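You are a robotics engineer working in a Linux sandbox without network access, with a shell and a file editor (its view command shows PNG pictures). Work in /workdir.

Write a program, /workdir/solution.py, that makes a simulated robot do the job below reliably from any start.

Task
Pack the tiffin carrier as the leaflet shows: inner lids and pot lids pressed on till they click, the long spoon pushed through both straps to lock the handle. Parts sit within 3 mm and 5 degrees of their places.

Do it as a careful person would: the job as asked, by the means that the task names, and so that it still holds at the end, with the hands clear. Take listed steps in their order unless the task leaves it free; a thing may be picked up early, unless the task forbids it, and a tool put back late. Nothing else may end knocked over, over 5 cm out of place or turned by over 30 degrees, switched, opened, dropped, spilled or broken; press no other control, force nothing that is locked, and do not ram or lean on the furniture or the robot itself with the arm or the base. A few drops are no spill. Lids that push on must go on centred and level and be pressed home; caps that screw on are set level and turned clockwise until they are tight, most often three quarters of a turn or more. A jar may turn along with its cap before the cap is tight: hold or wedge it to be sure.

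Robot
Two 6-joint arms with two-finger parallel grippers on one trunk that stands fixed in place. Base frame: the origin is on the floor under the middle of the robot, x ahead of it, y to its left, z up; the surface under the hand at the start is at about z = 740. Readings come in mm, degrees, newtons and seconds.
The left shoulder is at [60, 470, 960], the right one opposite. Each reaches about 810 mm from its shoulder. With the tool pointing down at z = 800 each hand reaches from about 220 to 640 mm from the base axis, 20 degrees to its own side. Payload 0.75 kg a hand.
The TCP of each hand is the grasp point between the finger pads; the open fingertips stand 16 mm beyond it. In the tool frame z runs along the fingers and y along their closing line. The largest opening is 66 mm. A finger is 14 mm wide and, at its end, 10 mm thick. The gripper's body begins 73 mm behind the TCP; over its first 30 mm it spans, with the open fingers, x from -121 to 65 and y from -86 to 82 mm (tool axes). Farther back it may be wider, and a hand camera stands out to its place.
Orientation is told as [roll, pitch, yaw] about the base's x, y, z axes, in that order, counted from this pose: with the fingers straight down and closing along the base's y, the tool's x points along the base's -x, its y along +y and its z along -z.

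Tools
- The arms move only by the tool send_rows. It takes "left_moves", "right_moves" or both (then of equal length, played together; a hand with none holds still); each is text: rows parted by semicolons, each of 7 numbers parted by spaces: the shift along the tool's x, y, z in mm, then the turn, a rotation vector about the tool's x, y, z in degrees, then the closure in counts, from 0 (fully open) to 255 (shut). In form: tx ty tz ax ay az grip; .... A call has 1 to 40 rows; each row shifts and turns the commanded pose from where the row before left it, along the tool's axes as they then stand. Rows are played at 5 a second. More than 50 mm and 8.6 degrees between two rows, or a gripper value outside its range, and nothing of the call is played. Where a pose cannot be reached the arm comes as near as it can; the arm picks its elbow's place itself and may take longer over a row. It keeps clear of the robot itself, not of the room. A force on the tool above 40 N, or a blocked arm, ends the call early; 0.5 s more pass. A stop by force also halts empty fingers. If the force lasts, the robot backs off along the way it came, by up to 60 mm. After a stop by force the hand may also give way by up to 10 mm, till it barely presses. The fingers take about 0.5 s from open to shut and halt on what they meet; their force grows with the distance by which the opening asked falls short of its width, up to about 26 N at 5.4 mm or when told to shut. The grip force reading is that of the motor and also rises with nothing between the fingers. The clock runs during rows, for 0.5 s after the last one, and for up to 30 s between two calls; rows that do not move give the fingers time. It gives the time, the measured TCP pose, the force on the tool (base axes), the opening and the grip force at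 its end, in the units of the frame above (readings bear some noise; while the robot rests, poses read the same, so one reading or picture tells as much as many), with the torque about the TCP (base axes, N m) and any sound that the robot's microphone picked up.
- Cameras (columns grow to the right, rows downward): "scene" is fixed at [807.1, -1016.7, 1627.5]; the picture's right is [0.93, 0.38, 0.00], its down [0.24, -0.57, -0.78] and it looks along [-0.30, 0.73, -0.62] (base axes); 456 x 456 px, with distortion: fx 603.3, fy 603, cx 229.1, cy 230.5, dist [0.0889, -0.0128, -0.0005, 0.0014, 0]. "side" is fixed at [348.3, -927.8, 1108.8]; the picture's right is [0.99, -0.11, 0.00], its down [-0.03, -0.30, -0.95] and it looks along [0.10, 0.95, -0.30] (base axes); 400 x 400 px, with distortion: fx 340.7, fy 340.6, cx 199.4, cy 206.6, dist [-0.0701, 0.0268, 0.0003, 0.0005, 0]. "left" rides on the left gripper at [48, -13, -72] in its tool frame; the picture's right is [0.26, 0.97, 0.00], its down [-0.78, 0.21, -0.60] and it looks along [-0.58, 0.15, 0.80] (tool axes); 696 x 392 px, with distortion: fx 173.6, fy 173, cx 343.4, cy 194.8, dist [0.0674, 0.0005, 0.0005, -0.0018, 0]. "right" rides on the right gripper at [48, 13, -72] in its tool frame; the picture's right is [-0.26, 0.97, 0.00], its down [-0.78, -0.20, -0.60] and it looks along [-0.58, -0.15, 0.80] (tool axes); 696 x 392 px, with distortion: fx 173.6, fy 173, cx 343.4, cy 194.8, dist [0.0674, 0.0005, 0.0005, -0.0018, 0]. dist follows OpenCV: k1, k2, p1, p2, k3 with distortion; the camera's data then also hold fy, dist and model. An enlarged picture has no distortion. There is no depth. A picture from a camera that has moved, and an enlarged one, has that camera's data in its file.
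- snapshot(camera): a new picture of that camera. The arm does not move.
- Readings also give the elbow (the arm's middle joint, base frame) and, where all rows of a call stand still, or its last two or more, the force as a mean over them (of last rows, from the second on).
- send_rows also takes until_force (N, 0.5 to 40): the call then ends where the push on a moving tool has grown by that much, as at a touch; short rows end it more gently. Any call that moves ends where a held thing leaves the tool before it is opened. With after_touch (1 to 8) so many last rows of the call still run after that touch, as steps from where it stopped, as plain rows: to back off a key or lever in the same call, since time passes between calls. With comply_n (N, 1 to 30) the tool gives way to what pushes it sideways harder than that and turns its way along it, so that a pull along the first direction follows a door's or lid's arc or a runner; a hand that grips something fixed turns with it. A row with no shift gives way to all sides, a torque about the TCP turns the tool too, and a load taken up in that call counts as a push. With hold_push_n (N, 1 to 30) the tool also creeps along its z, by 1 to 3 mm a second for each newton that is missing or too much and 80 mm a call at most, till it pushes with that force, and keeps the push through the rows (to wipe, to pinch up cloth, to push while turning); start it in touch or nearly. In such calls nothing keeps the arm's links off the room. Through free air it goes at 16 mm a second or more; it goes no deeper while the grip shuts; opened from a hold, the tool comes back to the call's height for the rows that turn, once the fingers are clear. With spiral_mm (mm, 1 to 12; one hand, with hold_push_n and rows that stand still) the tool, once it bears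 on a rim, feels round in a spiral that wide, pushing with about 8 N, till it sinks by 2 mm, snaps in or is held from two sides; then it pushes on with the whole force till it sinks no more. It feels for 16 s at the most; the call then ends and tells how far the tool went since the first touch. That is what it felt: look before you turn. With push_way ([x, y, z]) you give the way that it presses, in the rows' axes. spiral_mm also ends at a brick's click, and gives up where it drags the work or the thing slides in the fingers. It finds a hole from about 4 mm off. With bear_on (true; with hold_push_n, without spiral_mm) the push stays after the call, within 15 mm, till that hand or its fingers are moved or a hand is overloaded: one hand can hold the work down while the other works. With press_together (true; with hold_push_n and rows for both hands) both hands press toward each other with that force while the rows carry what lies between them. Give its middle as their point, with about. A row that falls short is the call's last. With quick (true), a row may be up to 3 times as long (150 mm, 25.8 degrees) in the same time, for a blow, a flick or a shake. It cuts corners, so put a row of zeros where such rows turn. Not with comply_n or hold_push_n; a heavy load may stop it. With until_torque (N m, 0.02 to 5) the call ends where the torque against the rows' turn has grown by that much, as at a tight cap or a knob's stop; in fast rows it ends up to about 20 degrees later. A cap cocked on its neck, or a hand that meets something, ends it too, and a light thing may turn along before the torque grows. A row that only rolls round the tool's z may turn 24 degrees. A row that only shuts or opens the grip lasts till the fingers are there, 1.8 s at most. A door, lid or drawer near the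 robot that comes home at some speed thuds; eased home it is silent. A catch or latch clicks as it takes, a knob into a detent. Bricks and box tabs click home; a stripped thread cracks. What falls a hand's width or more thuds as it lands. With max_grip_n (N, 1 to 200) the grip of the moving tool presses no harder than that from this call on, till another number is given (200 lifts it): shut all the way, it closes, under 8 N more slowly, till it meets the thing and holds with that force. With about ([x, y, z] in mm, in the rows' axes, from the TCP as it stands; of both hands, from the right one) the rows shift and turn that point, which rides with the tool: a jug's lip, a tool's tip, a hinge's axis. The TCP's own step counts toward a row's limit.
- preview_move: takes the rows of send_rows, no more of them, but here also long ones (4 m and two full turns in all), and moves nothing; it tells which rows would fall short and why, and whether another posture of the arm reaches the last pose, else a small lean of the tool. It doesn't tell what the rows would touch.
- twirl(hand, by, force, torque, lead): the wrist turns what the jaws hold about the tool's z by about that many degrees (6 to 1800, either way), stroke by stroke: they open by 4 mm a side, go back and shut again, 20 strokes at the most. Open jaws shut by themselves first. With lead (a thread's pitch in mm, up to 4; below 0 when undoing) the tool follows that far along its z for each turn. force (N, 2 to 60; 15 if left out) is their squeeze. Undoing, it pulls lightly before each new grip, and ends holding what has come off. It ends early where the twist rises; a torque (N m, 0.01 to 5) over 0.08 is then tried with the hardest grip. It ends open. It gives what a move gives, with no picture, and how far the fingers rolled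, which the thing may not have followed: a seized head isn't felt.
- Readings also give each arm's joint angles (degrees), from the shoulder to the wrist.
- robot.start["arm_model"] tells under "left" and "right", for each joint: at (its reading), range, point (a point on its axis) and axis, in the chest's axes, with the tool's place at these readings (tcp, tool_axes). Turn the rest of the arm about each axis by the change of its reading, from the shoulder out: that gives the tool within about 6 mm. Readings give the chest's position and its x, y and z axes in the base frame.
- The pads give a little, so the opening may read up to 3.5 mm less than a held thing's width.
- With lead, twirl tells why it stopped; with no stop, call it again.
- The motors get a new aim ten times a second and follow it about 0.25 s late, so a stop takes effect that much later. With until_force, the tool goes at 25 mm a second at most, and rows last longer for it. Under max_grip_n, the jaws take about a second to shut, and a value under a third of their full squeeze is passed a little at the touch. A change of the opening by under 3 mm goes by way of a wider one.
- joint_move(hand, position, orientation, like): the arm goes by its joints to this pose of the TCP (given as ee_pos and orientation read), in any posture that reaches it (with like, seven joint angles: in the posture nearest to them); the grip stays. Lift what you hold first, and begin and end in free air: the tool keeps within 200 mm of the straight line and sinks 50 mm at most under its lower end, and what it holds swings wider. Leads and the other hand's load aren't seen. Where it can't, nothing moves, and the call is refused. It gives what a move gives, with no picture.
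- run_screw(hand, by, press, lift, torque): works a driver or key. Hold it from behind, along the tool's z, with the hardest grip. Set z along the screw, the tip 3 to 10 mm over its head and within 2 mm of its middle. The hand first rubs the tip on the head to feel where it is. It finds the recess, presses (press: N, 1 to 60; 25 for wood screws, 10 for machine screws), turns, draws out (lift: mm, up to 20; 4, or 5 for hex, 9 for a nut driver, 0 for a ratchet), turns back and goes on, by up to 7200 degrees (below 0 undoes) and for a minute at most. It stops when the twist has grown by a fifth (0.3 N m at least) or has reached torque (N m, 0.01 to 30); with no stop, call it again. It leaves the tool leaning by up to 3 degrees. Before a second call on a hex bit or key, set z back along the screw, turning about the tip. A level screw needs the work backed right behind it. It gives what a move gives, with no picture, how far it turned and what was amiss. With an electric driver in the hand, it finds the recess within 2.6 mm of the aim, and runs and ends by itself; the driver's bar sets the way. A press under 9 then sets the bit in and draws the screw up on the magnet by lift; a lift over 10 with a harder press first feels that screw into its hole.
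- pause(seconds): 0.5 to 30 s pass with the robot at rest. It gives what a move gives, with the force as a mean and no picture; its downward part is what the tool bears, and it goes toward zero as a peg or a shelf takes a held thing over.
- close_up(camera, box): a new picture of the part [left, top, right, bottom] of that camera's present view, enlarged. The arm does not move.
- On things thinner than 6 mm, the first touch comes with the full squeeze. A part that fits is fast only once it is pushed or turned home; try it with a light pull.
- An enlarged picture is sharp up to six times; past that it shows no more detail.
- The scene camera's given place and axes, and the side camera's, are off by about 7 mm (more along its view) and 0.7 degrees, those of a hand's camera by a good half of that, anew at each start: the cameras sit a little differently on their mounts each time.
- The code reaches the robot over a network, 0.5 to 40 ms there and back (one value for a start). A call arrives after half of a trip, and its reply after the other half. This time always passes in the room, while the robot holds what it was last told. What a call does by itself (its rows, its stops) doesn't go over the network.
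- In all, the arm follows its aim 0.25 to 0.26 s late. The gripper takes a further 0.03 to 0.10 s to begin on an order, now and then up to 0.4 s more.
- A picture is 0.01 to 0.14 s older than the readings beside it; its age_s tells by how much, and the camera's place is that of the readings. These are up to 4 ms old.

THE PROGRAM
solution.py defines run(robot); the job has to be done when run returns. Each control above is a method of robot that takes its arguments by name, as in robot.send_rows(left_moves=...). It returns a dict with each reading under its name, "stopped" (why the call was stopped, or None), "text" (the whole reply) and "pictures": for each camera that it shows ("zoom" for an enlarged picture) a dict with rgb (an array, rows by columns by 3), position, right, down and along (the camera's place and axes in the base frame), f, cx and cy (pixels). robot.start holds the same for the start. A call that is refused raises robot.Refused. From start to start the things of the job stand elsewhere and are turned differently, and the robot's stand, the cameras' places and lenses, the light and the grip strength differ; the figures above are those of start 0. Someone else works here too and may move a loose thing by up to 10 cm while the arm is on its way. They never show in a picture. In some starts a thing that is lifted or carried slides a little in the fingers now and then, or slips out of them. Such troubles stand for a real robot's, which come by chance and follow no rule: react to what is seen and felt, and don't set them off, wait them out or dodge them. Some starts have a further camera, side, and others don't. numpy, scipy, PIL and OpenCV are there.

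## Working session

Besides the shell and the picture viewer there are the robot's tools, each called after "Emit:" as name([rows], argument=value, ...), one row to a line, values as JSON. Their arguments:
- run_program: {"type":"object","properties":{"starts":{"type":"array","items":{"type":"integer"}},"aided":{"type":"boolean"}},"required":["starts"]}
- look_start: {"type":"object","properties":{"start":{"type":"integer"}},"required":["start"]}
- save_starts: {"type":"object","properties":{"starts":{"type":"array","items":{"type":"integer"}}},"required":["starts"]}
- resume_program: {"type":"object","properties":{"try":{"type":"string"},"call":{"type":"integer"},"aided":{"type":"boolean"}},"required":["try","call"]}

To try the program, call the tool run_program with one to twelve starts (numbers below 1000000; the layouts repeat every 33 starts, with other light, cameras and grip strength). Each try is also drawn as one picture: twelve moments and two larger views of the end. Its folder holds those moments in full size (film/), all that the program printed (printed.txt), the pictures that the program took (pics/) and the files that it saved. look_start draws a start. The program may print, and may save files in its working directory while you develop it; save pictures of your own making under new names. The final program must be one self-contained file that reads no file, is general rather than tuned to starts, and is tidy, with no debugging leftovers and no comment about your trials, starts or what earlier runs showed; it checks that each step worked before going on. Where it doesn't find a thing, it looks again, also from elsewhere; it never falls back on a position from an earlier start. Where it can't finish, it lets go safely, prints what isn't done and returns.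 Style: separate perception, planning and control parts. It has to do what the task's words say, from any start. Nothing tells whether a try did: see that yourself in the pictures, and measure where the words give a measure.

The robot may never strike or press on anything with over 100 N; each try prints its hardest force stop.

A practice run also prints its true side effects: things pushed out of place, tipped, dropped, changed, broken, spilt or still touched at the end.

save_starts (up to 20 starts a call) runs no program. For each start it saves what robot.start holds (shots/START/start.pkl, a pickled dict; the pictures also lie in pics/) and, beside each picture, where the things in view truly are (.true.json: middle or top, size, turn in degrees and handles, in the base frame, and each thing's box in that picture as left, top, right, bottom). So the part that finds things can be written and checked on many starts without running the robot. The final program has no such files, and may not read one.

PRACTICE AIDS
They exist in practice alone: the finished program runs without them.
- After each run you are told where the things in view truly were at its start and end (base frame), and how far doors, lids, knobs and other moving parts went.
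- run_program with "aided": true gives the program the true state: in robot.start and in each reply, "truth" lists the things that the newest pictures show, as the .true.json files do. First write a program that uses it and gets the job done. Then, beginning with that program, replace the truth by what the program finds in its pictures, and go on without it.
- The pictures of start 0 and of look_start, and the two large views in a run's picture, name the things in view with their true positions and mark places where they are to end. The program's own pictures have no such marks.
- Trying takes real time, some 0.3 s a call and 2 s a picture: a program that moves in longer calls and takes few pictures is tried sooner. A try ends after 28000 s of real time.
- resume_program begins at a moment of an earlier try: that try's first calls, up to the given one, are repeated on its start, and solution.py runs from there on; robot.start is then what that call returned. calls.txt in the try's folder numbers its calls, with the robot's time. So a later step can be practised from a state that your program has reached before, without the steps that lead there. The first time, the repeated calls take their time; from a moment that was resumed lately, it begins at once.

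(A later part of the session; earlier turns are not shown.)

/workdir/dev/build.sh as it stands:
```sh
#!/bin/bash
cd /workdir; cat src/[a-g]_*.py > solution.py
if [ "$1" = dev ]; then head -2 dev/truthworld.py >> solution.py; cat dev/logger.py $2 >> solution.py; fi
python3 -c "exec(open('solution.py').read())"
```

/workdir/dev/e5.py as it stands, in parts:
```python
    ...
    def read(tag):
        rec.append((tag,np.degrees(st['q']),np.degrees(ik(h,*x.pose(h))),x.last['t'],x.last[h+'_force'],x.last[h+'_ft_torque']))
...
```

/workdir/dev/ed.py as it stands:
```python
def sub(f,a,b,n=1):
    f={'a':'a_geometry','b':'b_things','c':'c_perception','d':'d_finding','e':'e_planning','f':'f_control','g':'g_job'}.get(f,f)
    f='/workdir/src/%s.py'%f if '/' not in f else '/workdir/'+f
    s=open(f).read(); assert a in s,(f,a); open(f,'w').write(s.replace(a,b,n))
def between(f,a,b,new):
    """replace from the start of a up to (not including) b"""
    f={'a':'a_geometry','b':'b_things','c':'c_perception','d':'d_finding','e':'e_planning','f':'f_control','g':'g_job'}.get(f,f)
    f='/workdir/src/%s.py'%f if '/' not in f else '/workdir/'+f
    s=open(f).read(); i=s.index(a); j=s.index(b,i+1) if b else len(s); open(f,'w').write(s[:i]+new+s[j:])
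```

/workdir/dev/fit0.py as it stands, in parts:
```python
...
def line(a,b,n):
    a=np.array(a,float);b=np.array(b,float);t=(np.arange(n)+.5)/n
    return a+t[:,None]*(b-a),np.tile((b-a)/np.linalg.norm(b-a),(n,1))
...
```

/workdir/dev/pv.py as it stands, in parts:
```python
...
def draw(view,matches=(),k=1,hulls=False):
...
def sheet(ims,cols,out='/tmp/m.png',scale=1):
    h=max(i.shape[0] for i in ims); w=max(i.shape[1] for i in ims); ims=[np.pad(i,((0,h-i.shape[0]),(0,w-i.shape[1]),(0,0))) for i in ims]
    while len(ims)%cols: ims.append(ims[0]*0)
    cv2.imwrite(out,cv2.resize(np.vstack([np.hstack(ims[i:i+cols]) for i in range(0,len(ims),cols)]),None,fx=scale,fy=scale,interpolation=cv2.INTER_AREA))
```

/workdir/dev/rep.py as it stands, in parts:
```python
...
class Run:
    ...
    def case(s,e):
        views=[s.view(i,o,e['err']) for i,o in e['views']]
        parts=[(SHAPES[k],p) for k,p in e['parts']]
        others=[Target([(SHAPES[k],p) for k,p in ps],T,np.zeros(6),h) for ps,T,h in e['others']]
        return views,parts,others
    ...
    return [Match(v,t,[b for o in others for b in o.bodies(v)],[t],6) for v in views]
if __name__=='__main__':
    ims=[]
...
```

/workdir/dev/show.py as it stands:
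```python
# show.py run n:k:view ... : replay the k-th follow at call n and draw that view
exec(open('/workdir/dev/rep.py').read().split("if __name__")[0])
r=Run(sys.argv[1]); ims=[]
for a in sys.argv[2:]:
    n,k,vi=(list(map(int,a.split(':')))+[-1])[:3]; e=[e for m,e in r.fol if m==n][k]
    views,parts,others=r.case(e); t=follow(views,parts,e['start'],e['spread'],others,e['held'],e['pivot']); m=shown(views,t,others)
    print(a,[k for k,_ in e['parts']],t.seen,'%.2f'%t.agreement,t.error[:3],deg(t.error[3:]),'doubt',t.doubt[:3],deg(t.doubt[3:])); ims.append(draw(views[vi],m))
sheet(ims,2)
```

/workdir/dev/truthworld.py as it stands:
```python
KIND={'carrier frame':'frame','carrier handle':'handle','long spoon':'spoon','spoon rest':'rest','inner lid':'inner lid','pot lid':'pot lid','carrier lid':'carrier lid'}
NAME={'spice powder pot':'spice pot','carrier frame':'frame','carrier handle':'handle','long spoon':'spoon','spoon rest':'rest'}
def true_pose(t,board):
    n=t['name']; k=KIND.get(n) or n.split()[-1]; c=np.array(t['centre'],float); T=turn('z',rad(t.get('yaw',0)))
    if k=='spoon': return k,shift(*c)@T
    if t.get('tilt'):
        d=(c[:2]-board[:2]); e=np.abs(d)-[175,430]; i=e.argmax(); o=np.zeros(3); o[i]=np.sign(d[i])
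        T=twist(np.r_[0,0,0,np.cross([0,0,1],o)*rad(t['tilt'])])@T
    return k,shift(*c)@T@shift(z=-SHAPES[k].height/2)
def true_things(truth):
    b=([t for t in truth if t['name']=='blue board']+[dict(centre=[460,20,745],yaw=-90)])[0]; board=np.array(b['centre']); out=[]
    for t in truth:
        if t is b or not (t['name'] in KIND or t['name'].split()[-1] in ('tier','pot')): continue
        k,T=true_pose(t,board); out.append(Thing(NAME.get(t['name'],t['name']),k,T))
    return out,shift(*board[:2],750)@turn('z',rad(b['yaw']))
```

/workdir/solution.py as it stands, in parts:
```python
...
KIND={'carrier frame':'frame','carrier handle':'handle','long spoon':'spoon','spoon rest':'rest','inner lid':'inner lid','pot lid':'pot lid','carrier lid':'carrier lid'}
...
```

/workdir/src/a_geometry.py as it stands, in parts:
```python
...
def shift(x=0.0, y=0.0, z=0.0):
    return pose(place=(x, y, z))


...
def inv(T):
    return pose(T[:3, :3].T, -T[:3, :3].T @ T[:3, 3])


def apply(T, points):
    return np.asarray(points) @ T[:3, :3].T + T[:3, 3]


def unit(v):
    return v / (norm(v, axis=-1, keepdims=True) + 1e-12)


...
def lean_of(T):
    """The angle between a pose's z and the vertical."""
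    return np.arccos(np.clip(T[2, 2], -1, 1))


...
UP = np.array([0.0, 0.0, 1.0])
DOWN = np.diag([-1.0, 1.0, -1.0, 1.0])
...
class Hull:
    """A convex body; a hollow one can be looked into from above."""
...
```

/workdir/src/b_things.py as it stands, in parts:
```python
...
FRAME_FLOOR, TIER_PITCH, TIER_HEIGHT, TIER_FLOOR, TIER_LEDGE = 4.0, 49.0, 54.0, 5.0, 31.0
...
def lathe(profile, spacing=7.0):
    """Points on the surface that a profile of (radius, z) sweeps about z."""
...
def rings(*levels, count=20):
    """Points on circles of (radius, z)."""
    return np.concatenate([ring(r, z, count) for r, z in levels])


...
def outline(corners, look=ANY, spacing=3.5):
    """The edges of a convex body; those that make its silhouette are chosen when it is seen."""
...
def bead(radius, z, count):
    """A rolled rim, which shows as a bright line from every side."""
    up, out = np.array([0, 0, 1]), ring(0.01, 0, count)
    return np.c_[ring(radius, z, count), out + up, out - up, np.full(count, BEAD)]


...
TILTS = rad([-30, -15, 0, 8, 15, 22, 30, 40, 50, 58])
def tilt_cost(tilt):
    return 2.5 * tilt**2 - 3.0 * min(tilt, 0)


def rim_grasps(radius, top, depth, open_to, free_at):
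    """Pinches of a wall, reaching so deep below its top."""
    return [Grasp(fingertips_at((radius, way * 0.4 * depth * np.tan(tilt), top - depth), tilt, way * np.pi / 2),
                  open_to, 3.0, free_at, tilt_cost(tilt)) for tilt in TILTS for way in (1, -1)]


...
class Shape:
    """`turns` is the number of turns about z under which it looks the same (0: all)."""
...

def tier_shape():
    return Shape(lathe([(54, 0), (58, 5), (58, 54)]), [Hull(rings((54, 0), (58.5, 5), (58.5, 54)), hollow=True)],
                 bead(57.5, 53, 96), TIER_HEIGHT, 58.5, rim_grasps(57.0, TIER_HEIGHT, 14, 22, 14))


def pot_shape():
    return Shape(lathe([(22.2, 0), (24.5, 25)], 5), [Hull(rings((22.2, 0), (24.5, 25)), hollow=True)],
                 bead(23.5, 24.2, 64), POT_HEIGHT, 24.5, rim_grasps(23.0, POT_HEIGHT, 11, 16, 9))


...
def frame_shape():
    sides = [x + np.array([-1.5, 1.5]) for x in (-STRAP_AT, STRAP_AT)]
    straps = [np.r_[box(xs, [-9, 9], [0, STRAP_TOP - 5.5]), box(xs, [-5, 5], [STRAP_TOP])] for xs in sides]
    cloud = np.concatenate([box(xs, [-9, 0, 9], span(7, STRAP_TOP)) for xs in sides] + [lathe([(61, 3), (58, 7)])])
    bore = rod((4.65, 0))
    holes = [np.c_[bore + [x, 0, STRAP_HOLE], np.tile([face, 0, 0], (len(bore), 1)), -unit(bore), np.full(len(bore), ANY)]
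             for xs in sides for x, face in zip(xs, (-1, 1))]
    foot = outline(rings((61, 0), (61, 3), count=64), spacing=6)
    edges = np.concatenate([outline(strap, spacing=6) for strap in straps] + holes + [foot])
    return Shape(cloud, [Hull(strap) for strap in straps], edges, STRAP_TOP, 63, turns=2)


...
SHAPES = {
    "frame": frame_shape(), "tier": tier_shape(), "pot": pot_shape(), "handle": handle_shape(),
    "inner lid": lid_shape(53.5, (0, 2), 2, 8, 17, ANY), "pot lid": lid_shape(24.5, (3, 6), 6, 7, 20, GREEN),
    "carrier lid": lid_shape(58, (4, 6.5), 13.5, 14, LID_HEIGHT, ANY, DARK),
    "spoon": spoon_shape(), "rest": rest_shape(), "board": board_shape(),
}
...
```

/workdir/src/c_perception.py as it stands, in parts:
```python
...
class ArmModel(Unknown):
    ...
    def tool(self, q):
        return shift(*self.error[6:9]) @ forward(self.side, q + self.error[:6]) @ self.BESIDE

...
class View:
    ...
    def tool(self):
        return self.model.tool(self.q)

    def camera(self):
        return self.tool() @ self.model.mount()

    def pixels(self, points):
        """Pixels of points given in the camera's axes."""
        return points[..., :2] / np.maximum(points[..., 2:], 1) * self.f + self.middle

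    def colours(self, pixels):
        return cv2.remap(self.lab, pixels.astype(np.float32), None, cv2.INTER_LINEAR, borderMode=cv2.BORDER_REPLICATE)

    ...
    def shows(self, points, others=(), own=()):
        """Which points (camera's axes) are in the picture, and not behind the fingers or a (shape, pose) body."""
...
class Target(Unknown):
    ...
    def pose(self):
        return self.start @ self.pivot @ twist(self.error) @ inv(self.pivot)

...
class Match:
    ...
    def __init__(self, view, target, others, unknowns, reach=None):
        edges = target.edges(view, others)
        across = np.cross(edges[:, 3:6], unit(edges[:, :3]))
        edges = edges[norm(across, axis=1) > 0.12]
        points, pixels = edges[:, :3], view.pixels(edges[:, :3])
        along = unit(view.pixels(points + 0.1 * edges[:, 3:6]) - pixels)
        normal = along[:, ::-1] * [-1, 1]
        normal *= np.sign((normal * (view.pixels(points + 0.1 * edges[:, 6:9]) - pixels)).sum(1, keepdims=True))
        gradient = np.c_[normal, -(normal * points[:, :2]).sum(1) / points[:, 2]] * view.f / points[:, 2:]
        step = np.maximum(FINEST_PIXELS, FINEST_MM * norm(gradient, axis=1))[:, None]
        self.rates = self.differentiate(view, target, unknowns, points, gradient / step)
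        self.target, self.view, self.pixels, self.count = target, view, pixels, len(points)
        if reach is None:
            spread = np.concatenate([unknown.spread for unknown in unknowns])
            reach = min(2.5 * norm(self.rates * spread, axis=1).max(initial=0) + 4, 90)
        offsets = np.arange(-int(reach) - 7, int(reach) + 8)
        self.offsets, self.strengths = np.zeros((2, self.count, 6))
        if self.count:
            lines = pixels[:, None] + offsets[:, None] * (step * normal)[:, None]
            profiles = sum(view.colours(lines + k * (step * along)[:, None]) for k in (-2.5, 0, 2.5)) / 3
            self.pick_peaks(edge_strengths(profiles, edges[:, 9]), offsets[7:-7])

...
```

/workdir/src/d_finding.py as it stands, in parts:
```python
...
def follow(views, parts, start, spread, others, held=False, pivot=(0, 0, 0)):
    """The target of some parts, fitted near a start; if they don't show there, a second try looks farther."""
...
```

View /tmp/m.png

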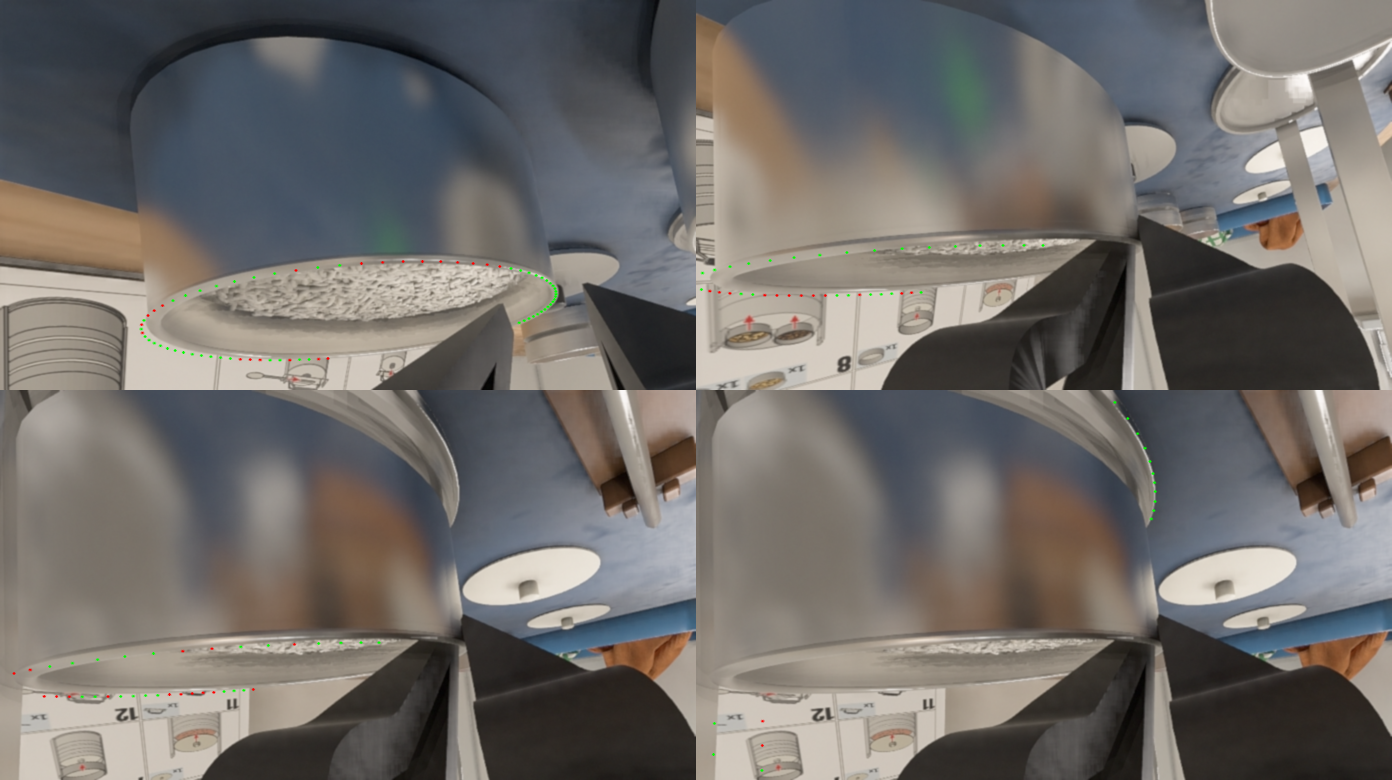

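```bash
cd /workdir && cat > dev/prof.py <<'E'
# edge maps over (r,z) of round things, from logged fits
exec(open('/workdir/dev/rep.py').read().split("if __name__")[0])
def maps(cases,rs,zs):
    """cases: (view, T thing->camera); sums for near arcs, side arcs, far arcs"""
    a=np.arange(72)*2*np.pi/72; R,Z=np.meshgrid(rs,zs); acc=np.zeros((6,)+R.shape); cnt=acc.copy()
    for v,T in cases:
        eye=inv(T)[:3,3]; az=np.arctan2(eye[1],eye[0]); L=v.lab
        for ang in a:
            u=np.array([np.cos(ang),np.sin(ang),0]); P=R[...,None]*u+Z[...,None]*UP; C=apply(T,P); m=C[len(zs)//2,len(rs)//2][None]
            if not v.shows(m)[0]: continue
            t=T[:3,:3]@np.cross(UP,u); n=unit(np.cross(t,unit(m[0]))); ray=unit(eye-P[len(zs)//2,len(rs)//2])
            d=max(.25,m[0,2]/v.f*.7); c0,c1,c2=[v.colours(v.pixels(C+k*n)) for k in(-d,0,d)]; g=norm(c2-c0,axis=2); g=g/(g+5)
            sl=deg(np.arctan2(ray@UP,ray@u)); k=int(np.clip(sl//30,0,5)); acc[k]+=g; cnt[k]+=1
    return acc/np.maximum(cnt,1),cnt[:,0,0]
def plot(M,rs,zs,k=6):
    out=[]
    for m in M:
        im=cv2.applyColorMap((255*np.clip(m/.8,0,1)).astype(np.uint8),cv2.COLORMAP_VIRIDIS)[::-1]; im=cv2.resize(im,None,fx=k,fy=k,interpolation=cv2.INTER_NEAREST)
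        for i,r in enumerate(rs):
            if abs(r/2-round(r/2))<1e-6: cv2.line(im,(i*k+k//2,0),(i*k+k//2,2000),(255,255,255),1); cv2.putText(im,'%d'%r,(i*k+4,10),0,.35,(0,0,255))
        for i,z in enumerate(zs[::-1]):
            if abs(z/2-round(z/2))<1e-6: cv2.line(im,(0,i*k+k//2),(2000,i*k+k//2),(255,255,255),1); cv2.putText(im,'%d'%z,(0,i*k),0,.35,(0,0,255))
        out.append(im)
    return out
if __name__=='__main__':
    cases=[]
    for name in ['020_start0','020_start3','020_start4','020_start18','019_start18']:
        r=Run(name)
        for n,e in r.fol:
            if [k for k,_ in e['parts']]==['tier'] and e['out'] is not None and not e['held'] and len(e['views'])==2 and e['out'][2,3]<760 and np.allclose(e['spread'][:2],4):
                for v in r.case(e)[0]: cases.append((v,inv(v.camera())@e['out']))
    print(len(cases)); rs=np.arange(51,62.1,.25); ims=[]
    for zs in (np.arange(47,58.1,.25),np.arange(-3,8.1,.25)):
        M,c=maps(cases,rs,zs); print(c); ims+=plot(M[:5],rs,zs)
    sheet(ims,5)
E
python3 dev/prof.py
```

```text
46
[ 55. 223. 690. 627. 578. 198.]
[  0. 189. 782. 878. 798. 105.]
```

View /tmp/m.png

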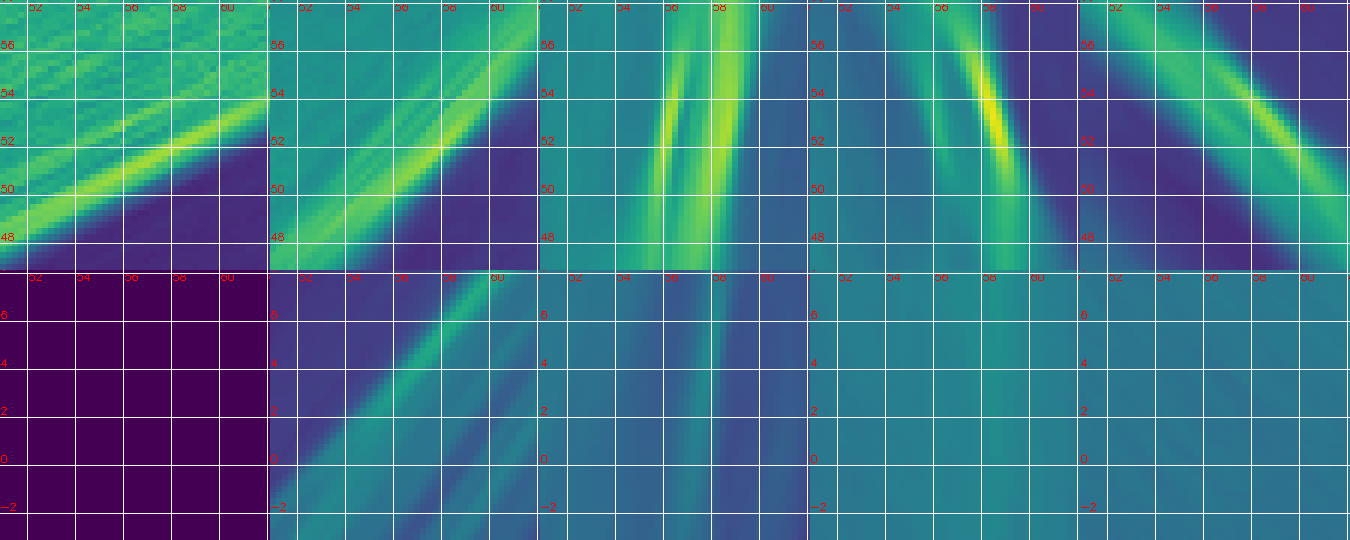

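```bash
cd /workdir && cat > /tmp/p2.py <<'E'
exec(open('/workdir/dev/prof.py').read().split("\nif __name__")[0])
cases=[]
for name in ['020_start0','020_start3','020_start4','020_start18']:
    r=Run(name)
    for n,e in r.fol:
        if [k for k,_ in e['parts']]==['tier'] and e['out'] is not None and not e['held'] and len(e['views'])==4 and e['out'][2,3]<765:
            for v in r.case(e)[0]: cases.append((v,inv(v.camera())@e['out']@shift(z=-4)))
print(len(cases)); rs=np.arange(54,65.1,.25); zs=np.arange(-2,13.1,.25)
M,c=maps(cases,rs,zs); print(c); ims=plot(M[1:4],rs,zs)
v=cases[1][0]; sheet(ims+[draw(v)[:,100:600]],4)
E
python3 /tmp/p2.py
```

```text
28
[  0.  32. 538. 532. 557.  22.]
```

View /tmp/m.png

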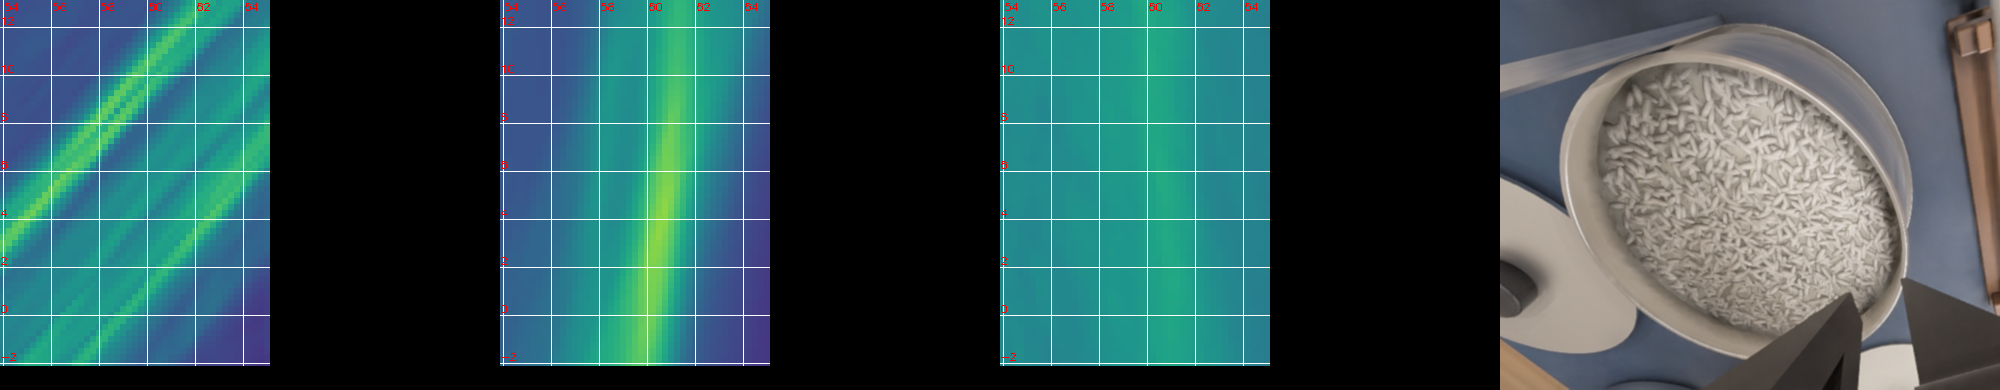

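```bash
cd /workdir && python3 - <<'E'
exec(open('/workdir/dev/ed.py').read())
sub('b','foot = outline(rings((61, 0), (61, 3), count=64), spacing=6)','foot = outline(rings((60.4, 1.8), (60.6, 4), count=64), spacing=6)')
between('b','def tier_shape','def pot_shape','''def tier_shape():
    edges = np.r_[bead(57.3, 53, 96), outline(rings((54, 0), (58, 5), (58.4, 53), (57.6, 54.1), count=72), spacing=5)]
    return Shape(lathe([(54, 0), (58, 5), (58, 54)]), [Hull(rings((54, 0), (58.5, 5), (58.5, 54)), hollow=True)],
                 edges, TIER_HEIGHT, 58.5, rim_grasps(57.0, TIER_HEIGHT, 14, 22, 14))


''')
E
cat dev/det1.py; python3 dev/show.py 020_start4 167:0 176:0 187:0 52:0
```

```text
exec(open('/workdir/dev/pv.py').read())
D0=pickle.load(open('dev/det0.pkl','rb'))
for run in sorted(glob.glob('runs/017_*'))[int(sys.argv[1]):int(sys.argv[2])]:
    models,V,truth=survey(run); things,B=true_things(truth); views=V['left'][:8]+V['right'][:8]
    for h in models: models[h].error=D0[run][0][h]
    G=shift(*(D0[run][1]-B)[:3,3])
    for t in things: t.pose=G@t.pose
    F=Finder(views,D0[run][1]); known=[]; t0=time.time(); out=[]
    for kind,s in SOUGHT.items():
        R=F.find(kind,s.count,known); mine=[t for t in things if t.kind==kind]; line=[]
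        for t in mine:
            c=[r for r in F.all if norm(r.pose[:3,3]-t.place)<12]
            if not c: line.append('MISS %s %d'%(t.place.round(),deg(lean_of(t.pose)))); continue
            r=max(c,key=lambda r:r.agreement); e=norm(r.pose[:3,3]-t.place)
            line.append('%s%d/%d%s%s%s'%('' if any(r is x for x in R) else 'REJ ',100*r.score,100*r.agreement,' e%.0f'%e if e>3.5 else '',' t%d/%d'%(deg(lean_of(r.pose)),deg(lean_of(t.pose))) if lean_of(t.pose)+lean_of(r.pose)>.04 else '',' y%.0f'%deg(wrap(t.shape.turns*(yaw_of(r.pose)-yaw_of(t.pose)))/t.shape.turns) if t.shape.turns else '')+(str(r.colours[0].round(1)) if t.name in('rice tier','empty tier','cashew pot','spice pot') else ''))
        bad=sorted([r for r in F.all if r.agreement and all(norm(r.pose[:3,3]-t.place)>30 for t in mine)],key=lambda r:-r.agreement)[:1]
        out.append(kind[:7]+' '+', '.join(line)+''.join(' F%d/%d'%(100*r.score,100*r.agreement) for r in bad)); known+=[Thing('',kind,r.pose) for r in R]
    print(run[9:],'%.0fs'%(time.time()-t0),' | '.join(out))
167:0 ['tier'] 332 0.71 [ 0.7  2.3 -1.2] [0.6 0.4 0. ] doubt [0.2 0.2 0.1] [0.1 0.1 0. ]
176:0 ['tier'] 74 0.72 [-0.2 -0.1 -0.1] [-0.   0.1  0.6] doubt [0.4 1.4 0.4] [0.5 0.3 1.5]
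187:0 ['tier'] 190 0.59 [ 0.6 -0.3 -0.8] [-0.5  0.1  0.6] doubt [0.3 1.2 0.2] [0.4 0.2 1.2]
52:0 ['tier'] 106 0.71 [ 0.8  0.6 -3.8] [-2.4 -0.2 -4.6] doubt [0.3 1.4 0.2] [0.3 0.4 1.4]
```

View /tmp/m.png

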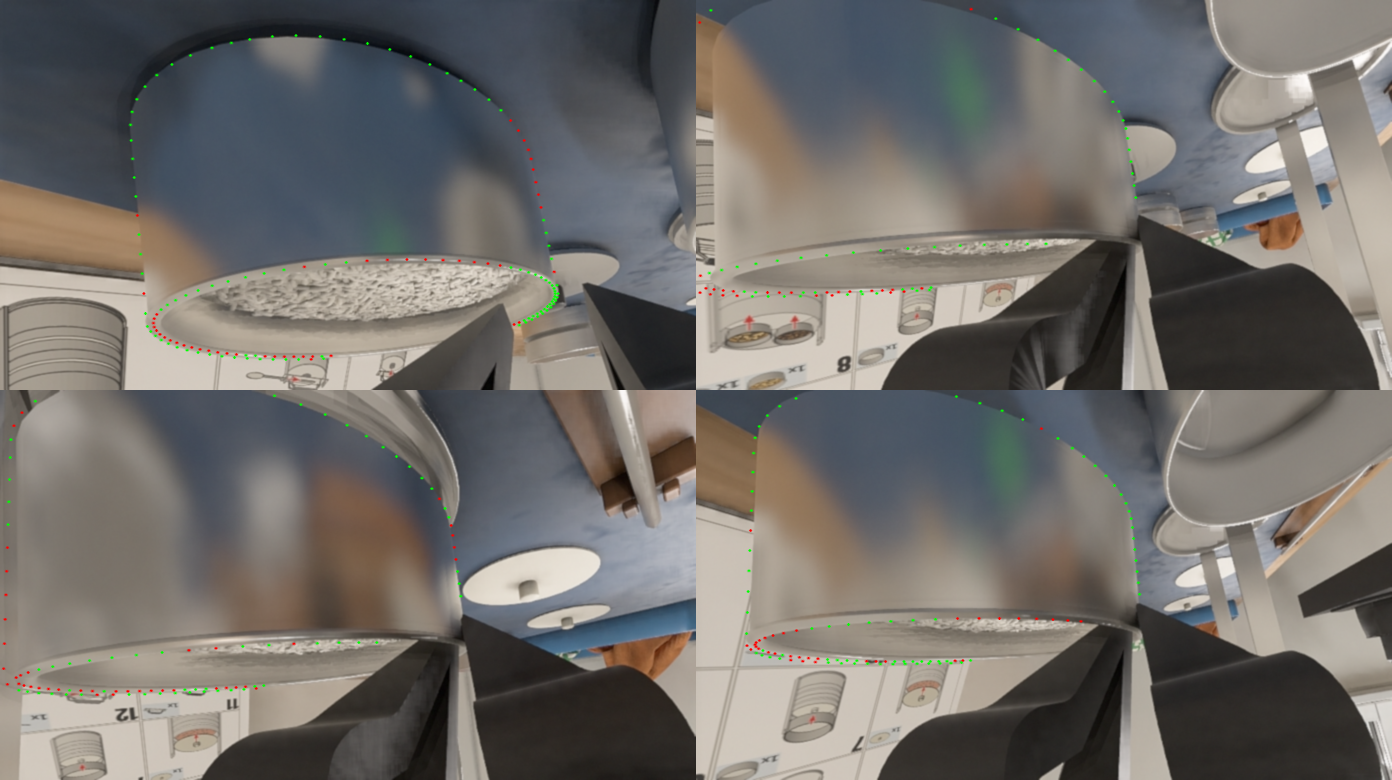

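```bash
cd /workdir && python3 - <<'E'
exec(open('/workdir/dev/ed.py').read())
sub('b','''    return 2.5 * tilt**2 - 3.0 * min(tilt, 0)
''','''    """Far tilted, the hand's camera sees a round thing edge on."""
    return 2.5 * tilt**2 - 3.0 * min(tilt, 0) + 60 * max(tilt - rad(32), 0)**2
''')
sub('b','open_to, 3.0, free_at, tilt_cost(tilt)) for tilt in TILTS for way in (1, -1)]','open_to, 3.0, free_at, 2 * tilt_cost(tilt)) for tilt in TILTS[:-2] for way in (1, -1)]')
E
cat > dev/ev.py <<'E'
# replay aligns (held + carrier) and compare their relative place with the truth
exec(open('/workdir/dev/rep.py').read().split("if __name__")[0])
if len(sys.argv)>1 and sys.argv[1].endswith('.py'): exec(open(sys.argv.pop(1)).read())
res={}
for name in sys.argv[1:]:
    r=Run(name)
    for (n,e),(m,c) in zip(r.fol,r.fol[1:]):
        if n==m and e['held'] and any(k=='frame' for k,_ in c['parts']):
            kind=e['parts'][0][0]; views,parts,others=r.case(e); h=follow(views,parts,e['start'],e['spread'],others,True,e['pivot'])
            views,parts,others=r.case(c); others[0].start=h.pose(); f=follow(views,parts,c['start'],c['spread'],others,False,c['pivot'])
            H=views[0].tool()@h.pose(); F=f.pose(); hm=apply(H,[0,0,SHAPES[kind].height/2*(kind!='spoon')])
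            tr=views[0].truth or []; a=[t for t in tr if (KIND.get(t['name']) or t['name'].split()[-1])==kind]; b=[t for t in tr if t['name']=='carrier frame']
            if not a or not b or norm((hm-F[:3,3])[:2])>(45 if kind!='spoon' else 200) or deg(lean_of(views[0].tool()@DOWN))>45 and kind=='tier': continue
            a=min(a,key=lambda t:norm(t['centre']-hm)); true=np.array(a['centre'])-[*b[0]['centre'][:2],750]
            res.setdefault(kind,[]).append([*(hm-F[:3,3]-true),100*h.agreement,100*f.agreement,f.seen,deg(lean_of(H))-a.get('tilt',0)])
for k,v in res.items():
    v=np.array(v); print(k,len(v),'mean',v.mean(0).round(2).tolist(),'sd',v[:,:3].std(0).round(2).tolist(),'max',np.abs(v[:,:3]).max(0),'min',v[:,3:6].min(0))
E
cat > /tmp/v1.py <<'E'
s=open('/workdir/src/c_perception.py').read().replace('for k in (-2.5, 0, 2.5)) / 3','for k in (-6, -3, 0, 3, 6)) / 5'); exec(s)
E
cat > /tmp/v2.py <<'E'
SHAPES['tier'].edges=bead(57.3,53,96)
E
export OMP_NUM_THREADS=1; R="020_start0 020_start3 020_start4 020_start18"; (python3 dev/ev.py $R; python3 dev/ev.py /tmp/v2.py $R)>/tmp/o1 & python3 dev/ev.py /tmp/v1.py $R; wait; cat /tmp/o1
```

```text
tier 24 mean [-0.48, 0.03, 0.85, 90.43, 88.89, 165.67, 0.09] sd [0.7, 0.96, 1.31] max [1.7 3.2 3.2] min [77.4 70.  10. ]
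inner lid 3 mean [0.52, 0.8, 1.37, 94.91, 74.9, 183.33, -0.38] sd [0.72, 1.13, 0.27] max [1.4 1.8 1.7] min [ 87.2  68.6 139. ]
tier 24 mean [-0.48, -0.11, 0.98, 89.48, 90.88, 167.12, 0.02] sd [0.68, 0.72, 1.33] max [1.7 1.4 3.4] min [79.8 74.9 16. ]
inner lid 3 mean [0.48, 0.81, 1.41, 95.54, 76.21, 183.0, -0.5] sd [0.79, 1.07, 0.28] max [1.4 1.7 1.7] min [ 87.8  69.1 139. ]
tier 24 mean [-0.57, -0.06, 1.1, 89.98, 93.31, 127.58, 0.11] sd [1.1, 0.76, 1.47] max [2.6 1.5 3.5] min [77.9 72.8 16. ]
inner lid 3 mean [0.88, 0.06, 1.17, 95.54, 71.0, 102.0, -0.5] sd [0.67, 0.72, 0.07] max [1.6 0.9 1.3] min [87.8 62.5 72. ]
```

```bash
cd /workdir && export OMP_NUM_THREADS=1; python3 dev/det1.py 0 6 >/tmp/o1 & python3 dev/det1.py 6 12 > /tmp/o2; wait; cat /tmp/o1 /tmp/o2 | sed 's/\[[^]]*\]//g'; dev/build.sh dev
```

```text
start0 30s tier 71/78, 70/86, 69/82 e4, 72/91 | carrier 71/90 | inner l 81/100, 87/94 e4 | frame 54/72 y-0 F19/22 | pot lid 59/86 e4 t31/32, 80/99 | pot 80/98, 70/87 e5 | rest 56/85 y-1 | spoon 58/90 y-0 | handle 65/82 y-0
start1 19s tier 64/71, 40/89 e4 t7/7, 70/81 e4, 69/77 | carrier 72/82 | inner l 88/100 e4, 87/98 e5 | frame 57/80 y1 | pot lid 85/99 e5, 84/97 | pot 68/87 e4, 85/87 e4 | rest 54/85 y1 | spoon 61/88 y1 | handle 72/89 y1
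start10 21s tier 69/75, 75/75, 74/83, 76/86 | carrier 72/83 | inner l 85/94, 88/100 | frame 58/84 y-0 | pot lid 88/92, 84/100 | pot 85/98, 48/82 e5 t17/18 | rest 59/83 y-0 | spoon 66/91 y-0 | handle 68/90 y-1
start12 37s tier 65/71, 58/83, 79/84, 71/80 | carrier 70/86 | inner l 81/94, 85/100 | frame 49/72 y-0 F20/28 | pot lid 86/100, 82/93 | pot 58/94 t20/19, 80/90 e4 | rest 58/82 y-0 | spoon 64/87 y-0 | handle 68/91 y-0
start16 19s tier 72/79, 40/88 t8/8, 62/82, 74/93 | carrier 70/89 | inner l 82/99, 88/100 | frame 52/82 y0 | pot lid 88/100, 84/100 | pot 83/95, 53/90 t22/22 | rest 58/80 e7 y-0 | spoon 58/82 y0 | handle 63/88 y0
start19 37s tier 60/68, 68/75, 68/68, 69/85 F25/24 | carrier 66/83 | inner l 83/100, 85/100 | frame 50/77 y0 F21/40 | pot lid 87/95, 78/100 | pot 80/94, 50/69 t23/25 F26/63 | rest 62/83 y0 | spoon 59/84 y0 | handle 60/84 y0
start22 19s tier 61/69, 65/93, 63/84, 70/91 | carrier 68/95 | inner l 84/100, 84/100 | frame 52/89 y-0 | pot lid 74/100 t13/17, 75/98 | pot 81/96, 78/93 | rest 58/88 y-0 | spoon 51/85 y0 | handle 62/85 y0
start23 36s tier 68/73, 66/83, 75/84, 69/84 | carrier 73/88 | inner l 86/98, 88/100 | frame 52/79 y0 F21/26 | pot lid 86/100, 86/97 | pot 84/96, 76/89 | rest 58/88 y0 | spoon 60/78 y0 F42/45 | handle 62/78 y0
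start26 39s tier 73/74, 69/85, 48/85 t10/10, 77/91 | carrier 69/86 | inner l 81/100, 87/100 | frame 55/76 y0 F21/25 | pot lid 84/97, 88/100 | pot 81/98, 80/97 | rest 54/77 y0 | spoon 57/73 y0 F46/62 | handle 66/85 y0
start27 29s tier 62/68, 71/92, 39/83 e6, 68/83 | carrier 73/91 | inner l 84/96 e4, 87/100 e6 | frame 56/84 y1 | pot lid 88/100 e5, 89/100 e4 | pot 85/96 e4, 85/90 e5 | rest 55/85 y1 F56/76 | spoon 57/71 e4 y1 F39/51 | handle 61/85 e4 y1
start31 24s tier 73/76, 45/94 t6/7, 72/91, 75/91 | carrier 72/90 | inner l 74/91, 88/100 | frame 58/81 y-0 | pot lid 81/99, 86/100 | pot 84/96, 84/94 | rest 57/88 y0 | spoon 60/87 y0 | handle 67/79 y0 F48/50
start5 32s tier 61/76, 40/72 e5 t6/7, 76/76 e5, 69/84 F28/16 | carrier 73/89 | inner l 85/99, 87/93 e4 | frame 53/73 y-0 F18/23 | pot lid 83/99 e4, 78/97 | pot 81/96 e4, 60/73 e5 t23/24 F26/33 | rest 55/83 y-1 | spoon 62/88 y-1 | handle 67/87 e4 y-1
```

Emit:
run_program(starts=[0,18,3,4], aided=true)

```text
start 0: the program ran to its end; ended at 1011 s after 660 calls; force stops 0; side effects: tiffin handle on the floor; picture: runs/021_start0/film.png
truly, at the start (base frame, mm): carrier frame middle [415.0, 20.0, 875.0], turned -90.0 degrees; rice tier middle [550.0, -140.0, 777.0], turned -90.0 degrees; dal tier middle [585.0, 168.0, 777.0], turned 100.0 degrees; rasam tier middle [633.0, 373.0, 777.0], turned 9.0 degrees; empty tier middle [400.0, -140.0, 777.0], turned -90.0 degrees; spice powder pot middle [515.0, -255.0, 762.0], turned -90.0 degrees; cashew pot middle [528.0, -404.0, 762.0], turned 162.0 degrees; carrier lid middle [570.0, 20.0, 764.0], turned -90.0 degrees; carrier handle middle [335.0, -280.0, 777.0], turned -90.0 degrees; long spoon middle [312.0, 28.0, 768.0], turned -90.0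 degrees; inner lid middle [400.0, 180.0, 758.0], turned -90.0 degrees; inner lid middle [430.0, 393.0, 758.0], turned -3.0 degrees; pot lid middle [377.0, -415.0, 758.0], turned -106.0 degrees; pot lid middle [425.0, -255.0, 760.0], turned -90.0 degrees; spoon rest middle [312.0, 45.0, 760.0], turned -90.0 degrees; blue board middle [460.0, 20.0, 745.0], turned -90.0 degrees
truly, at the end (base frame, mm): carrier frame middle [417.0, 17.0, 875.0], turned -93.0 degrees; rice tier middle [416.0, 17.0, 781.0], turned -57.0 degrees; dal tier middle [415.0, 17.0, 830.0], turned 73.0 degrees; rasam tier middle [415.0, 17.0, 879.0], turned -43.0 degrees; empty tier middle [414.0, 17.0, 928.0], turned -89.0 degrees; spice powder pot middle [419.0, 43.0, 918.0], turned -68.0 degrees; cashew pot middle [416.0, -11.0, 918.0], turned -123.0 degrees; carrier lid middle [415.0, 17.0, 964.0], turned -107.0 degrees; carrier handle middle [180.0, 11.0, 732.0], turned 94.0 degrees; long spoon middle [312.0, 28.0, 768.0], turned -90.0 degrees; inner lid middle [415.0, 17.0, 843.0], turned -107.0 degrees; inner lid middle [415.0, 17.0, 892.0], turned -66.0 degrees; pot lid middle [419.0, 43.0, 937.0], turned 60.0 degrees; pot lid middle [416.0, -11.0, 937.0], turned -76.0 degrees; blue board middle [460.0, 20.0, 745.0], turned -90.0 degrees; spoon rest middle [312.0, 45.0, 760.0], turned -90.0 degrees
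cashew pot: the carrier is not where it was
                  ~~~~~~~~~~~~~~^^^^^^^^^^^^^^^^^^^^^^^^^^^^^^^^^^^^^^^^^^
  File "solution.py", line 693, in scatter_search
    jitter = np.linalg.cholesky(np.linalg.inv(8 * stiffness / width**2 + 3 * np.eye(len(spread))))
    r = gufunc(a, signature=signature)
    raise LinAlgError("Matrix is not positive definite")
numpy.linalg.LinAlgError: Matrix is not positive definite

start 18: the program ran to its end; ended at 911 s after 597 calls; force stops 0; side effects: none; picture: runs/021_start18/film.png
truly, at the start (base frame, mm): carrier frame middle [415.0, -30.0, 875.0], turned -90.0 degrees; rice tier middle [550.0, -190.0, 777.0], turned -90.0 degrees; dal tier middle [550.0, 130.0, 777.0], turned -90.0 degrees; rasam tier middle [559.0, 309.0, 777.0], turned -131.0 degrees; empty tier middle [400.0, -190.0, 777.0], turned -90.0 degrees; spice powder pot middle [605.0, -323.0, 762.0], turned 134.0 degrees; cashew pot middle [534.0, -409.0, 762.0], turned 112.0 degrees; carrier lid middle [570.0, -30.0, 764.0], turned -90.0 degrees; carrier handle middle [335.0, -330.0, 777.0], turned -90.0 degrees; long spoon middle [312.0, -22.0, 768.0], turned -90.0 degrees; inner lid middle [400.0, 130.0, 758.0], turned -90.0 degrees; inner lid middle [329.0, 348.0, 758.0], turned 172.0 degrees; pot lid middle [447.0, -440.0, 760.0], turned 33.0 degrees; pot lid middle [425.0, -305.0, 760.0], turned -90.0 degrees; spoon rest middle [312.0, -5.0, 760.0], turned -90.0 degrees; blue board middle [460.0, -30.0, 745.0], turned -90.0 degrees
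truly, at the end (base frame, mm): carrier frame middle [414.0, -31.0, 875.0], turned -90.0 degrees; rice tier middle [414.0, -31.0, 781.0], turned -77.0 degrees; dal tier middle [413.0, -31.0, 830.0], turned -105.0 degrees; rasam tier middle [412.0, -31.0, 879.0], turned 167.0 degrees; empty tier middle [412.0, -31.0, 928.0], turned -68.0 degrees; spice powder pot middle [415.0, -3.0, 918.0], turned 151.0 degrees; cashew pot middle [415.0, -58.0, 918.0], turned 159.0 degrees; carrier lid middle [570.0, -30.0, 764.0], turned -90.0 degrees; carrier handle middle [335.0, -330.0, 777.0], turned -90.0 degrees; long spoon middle [312.0, -22.0, 768.0], turned -90.0 degrees; inner lid middle [413.0, -31.0, 843.0], turned -87.0 degrees; inner lid middle [412.0, -31.0, 892.0], turned 128.0 degrees; pot lid middle [447.0, -440.0, 760.0], turned 33.0 degrees; pot lid middle [415.0, -58.0, 937.0], turned -62.0 degrees; spoon rest middle [312.0, -5.0, 760.0], turned -90.0 degrees; blue board middle [460.0, -30.0, 745.0], turned -90.0 degrees
empty tier: the empty tier is not where it was
cashew pot's lid: the cashew pot's lid does not show on the carrier
                  ~~~~~~~~~~~~~~^^^^^^^^^^^^^^^^^^^^^^^^^^^^^^^^^^^^^^^^^^
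  File "solution.py", line 693, in scatter_search
    jitter = np.linalg.cholesky(np.linalg.inv(8 * stiffness / width**2 + 3 * np.eye(len(spread))))
    r = gufunc(a, signature=signature)
    raise LinAlgError("Matrix is not positive definite")
numpy.linalg.LinAlgError: Matrix is not positive definite

start 3: the program ran to its end; ended at 853 s after 538 calls; force stops 2, the hardest at 40 N; side effects: tiffin cashews lid is still touched; picture: runs/021_start3/film.png
truly, at the start (base frame, mm): carrier frame middle [415.0, 20.0, 875.0], turned -90.0 degrees; rice tier middle [550.0, -140.0, 777.0], turned -90.0 degrees; dal tier middle [550.0, 180.0, 777.0], turned -90.0 degrees; rasam tier middle [587.0, 319.0, 777.0], turned 86.0 degrees; empty tier middle [400.0, -140.0, 777.0], turned -90.0 degrees; spice powder pot middle [515.0, -255.0, 762.0], turned -90.0 degrees; cashew pot middle [517.0, -325.0, 762.0], turned 111.0 degrees; carrier lid middle [570.0, 20.0, 764.0], turned -90.0 degrees; carrier handle middle [335.0, -280.0, 777.0], turned -90.0 degrees; long spoon middle [312.0, 28.0, 768.0], turned -90.0 degrees; inner lid middle [400.0, 180.0, 758.0], turned -90.0 degrees; inner lid middle [337.0, 393.0, 758.0], turned 172.0 degrees; pot lid middle [425.0, -335.0, 760.0], turned -90.0 degrees; pot lid middle [425.0, -255.0, 760.0], turned -90.0 degrees; spoon rest middle [312.0, 45.0, 760.0], turned -90.0 degrees; blue board middle [460.0, 20.0, 745.0], turned -90.0 degrees
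truly, at the end (base frame, mm): carrier frame middle [538.0, -116.0, 808.0], turned -137.0 degrees; rice tier middle [475.0, -49.0, 809.0], turned -137.0 degrees; dal tier middle [509.0, -88.0, 808.0], turned -136.0 degrees; rasam tier middle [543.0, -126.0, 808.0], turned 44.0 degrees; empty tier middle [599.0, -180.0, 807.0], turned -135.0 degrees; spice powder pot middle [612.0, -165.0, 782.0], turned -105.0 degrees; cashew pot middle [579.0, -195.0, 787.0], turned -151.0 degrees; carrier lid middle [570.0, 20.0, 764.0], turned -90.0 degrees; carrier handle middle [335.0, -280.0, 777.0], turned -90.0 degrees; long spoon middle [312.0, 28.0, 768.0], turned -90.0 degrees; inner lid middle [518.0, -97.0, 808.0], turned -136.0 degrees; inner lid middle [552.0, -135.0, 807.0], turned 43.0 degrees; pot lid middle [425.0, -335.0, 760.0], turned -90.0 degrees; pot lid middle [502.0, -69.0, 878.0], turned -70.0 degrees; blue board middle [460.0, 20.0, 745.0], turned -90.0 degrees; spoon rest middle [312.0, 45.0, 760.0], turned -90.0 degrees
cashew pot's lid: stopped in row 4 (right hand): the force on the tool passed its limit at 40 N (the readings are from after the stop); the commanded pose is now the measured one
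cashew pot's lid: stopped in row 6 (right hand): the force on the tool passed its limit at 40 N (the readings are from after the stop); the commanded pose is now the measured one
cashew pot's lid: the carrier is not where it was

start 4: the program ran to its end; ended at 978 s after 656 calls; force stops 0; side effects: none; picture: runs/021_start4/film.png
truly, at the start (base frame, mm): carrier frame middle [465.0, 120.0, 875.0], turned -90.0 degrees; rice tier middle [600.0, -40.0, 777.0], turned -90.0 degrees; dal tier middle [668.0, 287.0, 777.0], turned -135.0 degrees; rasam tier middle [630.0, 453.0, 777.0], turned -96.0 degrees; empty tier middle [459.0, -20.0, 777.0], turned -96.0 degrees; spice powder pot middle [345.0, -44.0, 762.0], turned 86.0 degrees; cashew pot middle [553.0, -270.0, 762.0], turned -12.0 degrees; carrier lid middle [620.0, 120.0, 764.0], turned -90.0 degrees; carrier handle middle [385.0, -180.0, 777.0], turned -90.0 degrees; long spoon middle [362.0, 128.0, 768.0], turned -90.0 degrees; inner lid middle [450.0, 280.0, 758.0], turned -90.0 degrees; inner lid middle [479.0, 455.0, 758.0], turned -81.0 degrees; pot lid middle [466.0, -302.0, 760.0], turned 10.0 degrees; pot lid middle [475.0, -155.0, 760.0], turned -90.0 degrees; spoon rest middle [362.0, 145.0, 760.0], turned -90.0 degrees; blue board middle [510.0, 120.0, 745.0], turned -90.0 degrees
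truly, at the end (base frame, mm): carrier frame middle [466.0, 118.0, 875.0], turned -88.0 degrees; rice tier middle [466.0, 119.0, 781.0], turned -61.0 degrees; dal tier middle [465.0, 118.0, 830.0], turned -151.0 degrees; rasam tier middle [465.0, 118.0, 879.0], turned -145.0 degrees; empty tier middle [464.0, 118.0, 928.0], turned -88.0 degrees; spice powder pot middle [466.0, 143.0, 918.0], turned 111.0 degrees; cashew pot middle [471.0, 90.0, 918.0], turned -70.0 degrees; carrier lid middle [620.0, 120.0, 764.0], turned -90.0 degrees; carrier handle middle [385.0, -180.0, 777.0], turned -90.0 degrees; long spoon middle [362.0, 128.0, 768.0], turned -90.0 degrees; inner lid middle [465.0, 118.0, 843.0], turned 61.0 degrees; inner lid middle [465.0, 118.0, 892.0], turned -125.0 degrees; pot lid middle [466.0, -302.0, 760.0], turned 10.0 degrees; pot lid middle [471.0, 90.0, 937.0], turned -88.0 degrees; blue board middle [510.0, 120.0, 745.0], turned -90.0 degrees; spoon rest middle [362.0, 145.0, 760.0], turned -90.0 degrees
rice tier: stopped in row 9 (right hand): the arm was blocked; the commanded pose is now the measured one
rice tier: stopped in row 4 (right hand): the arm was blocked; the commanded pose is now the measured one
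cashew pot: something has been moved
                  ~~~~~~~~~~~~~~^^^^^^^^^^^^^^^^^^^^^^^^^^^^^^^^^^^^^^^^^^
  File "solution.py", line 693, in scatter_search
    jitter = np.linalg.cholesky(np.linalg.inv(8 * stiffness / width**2 + 3 * np.eye(len(spread))))
    r = gufunc(a, signature=signature)
    raise LinAlgError("Matrix is not positive definite")
numpy.linalg.LinAlgError: Matrix is not positive definite
```

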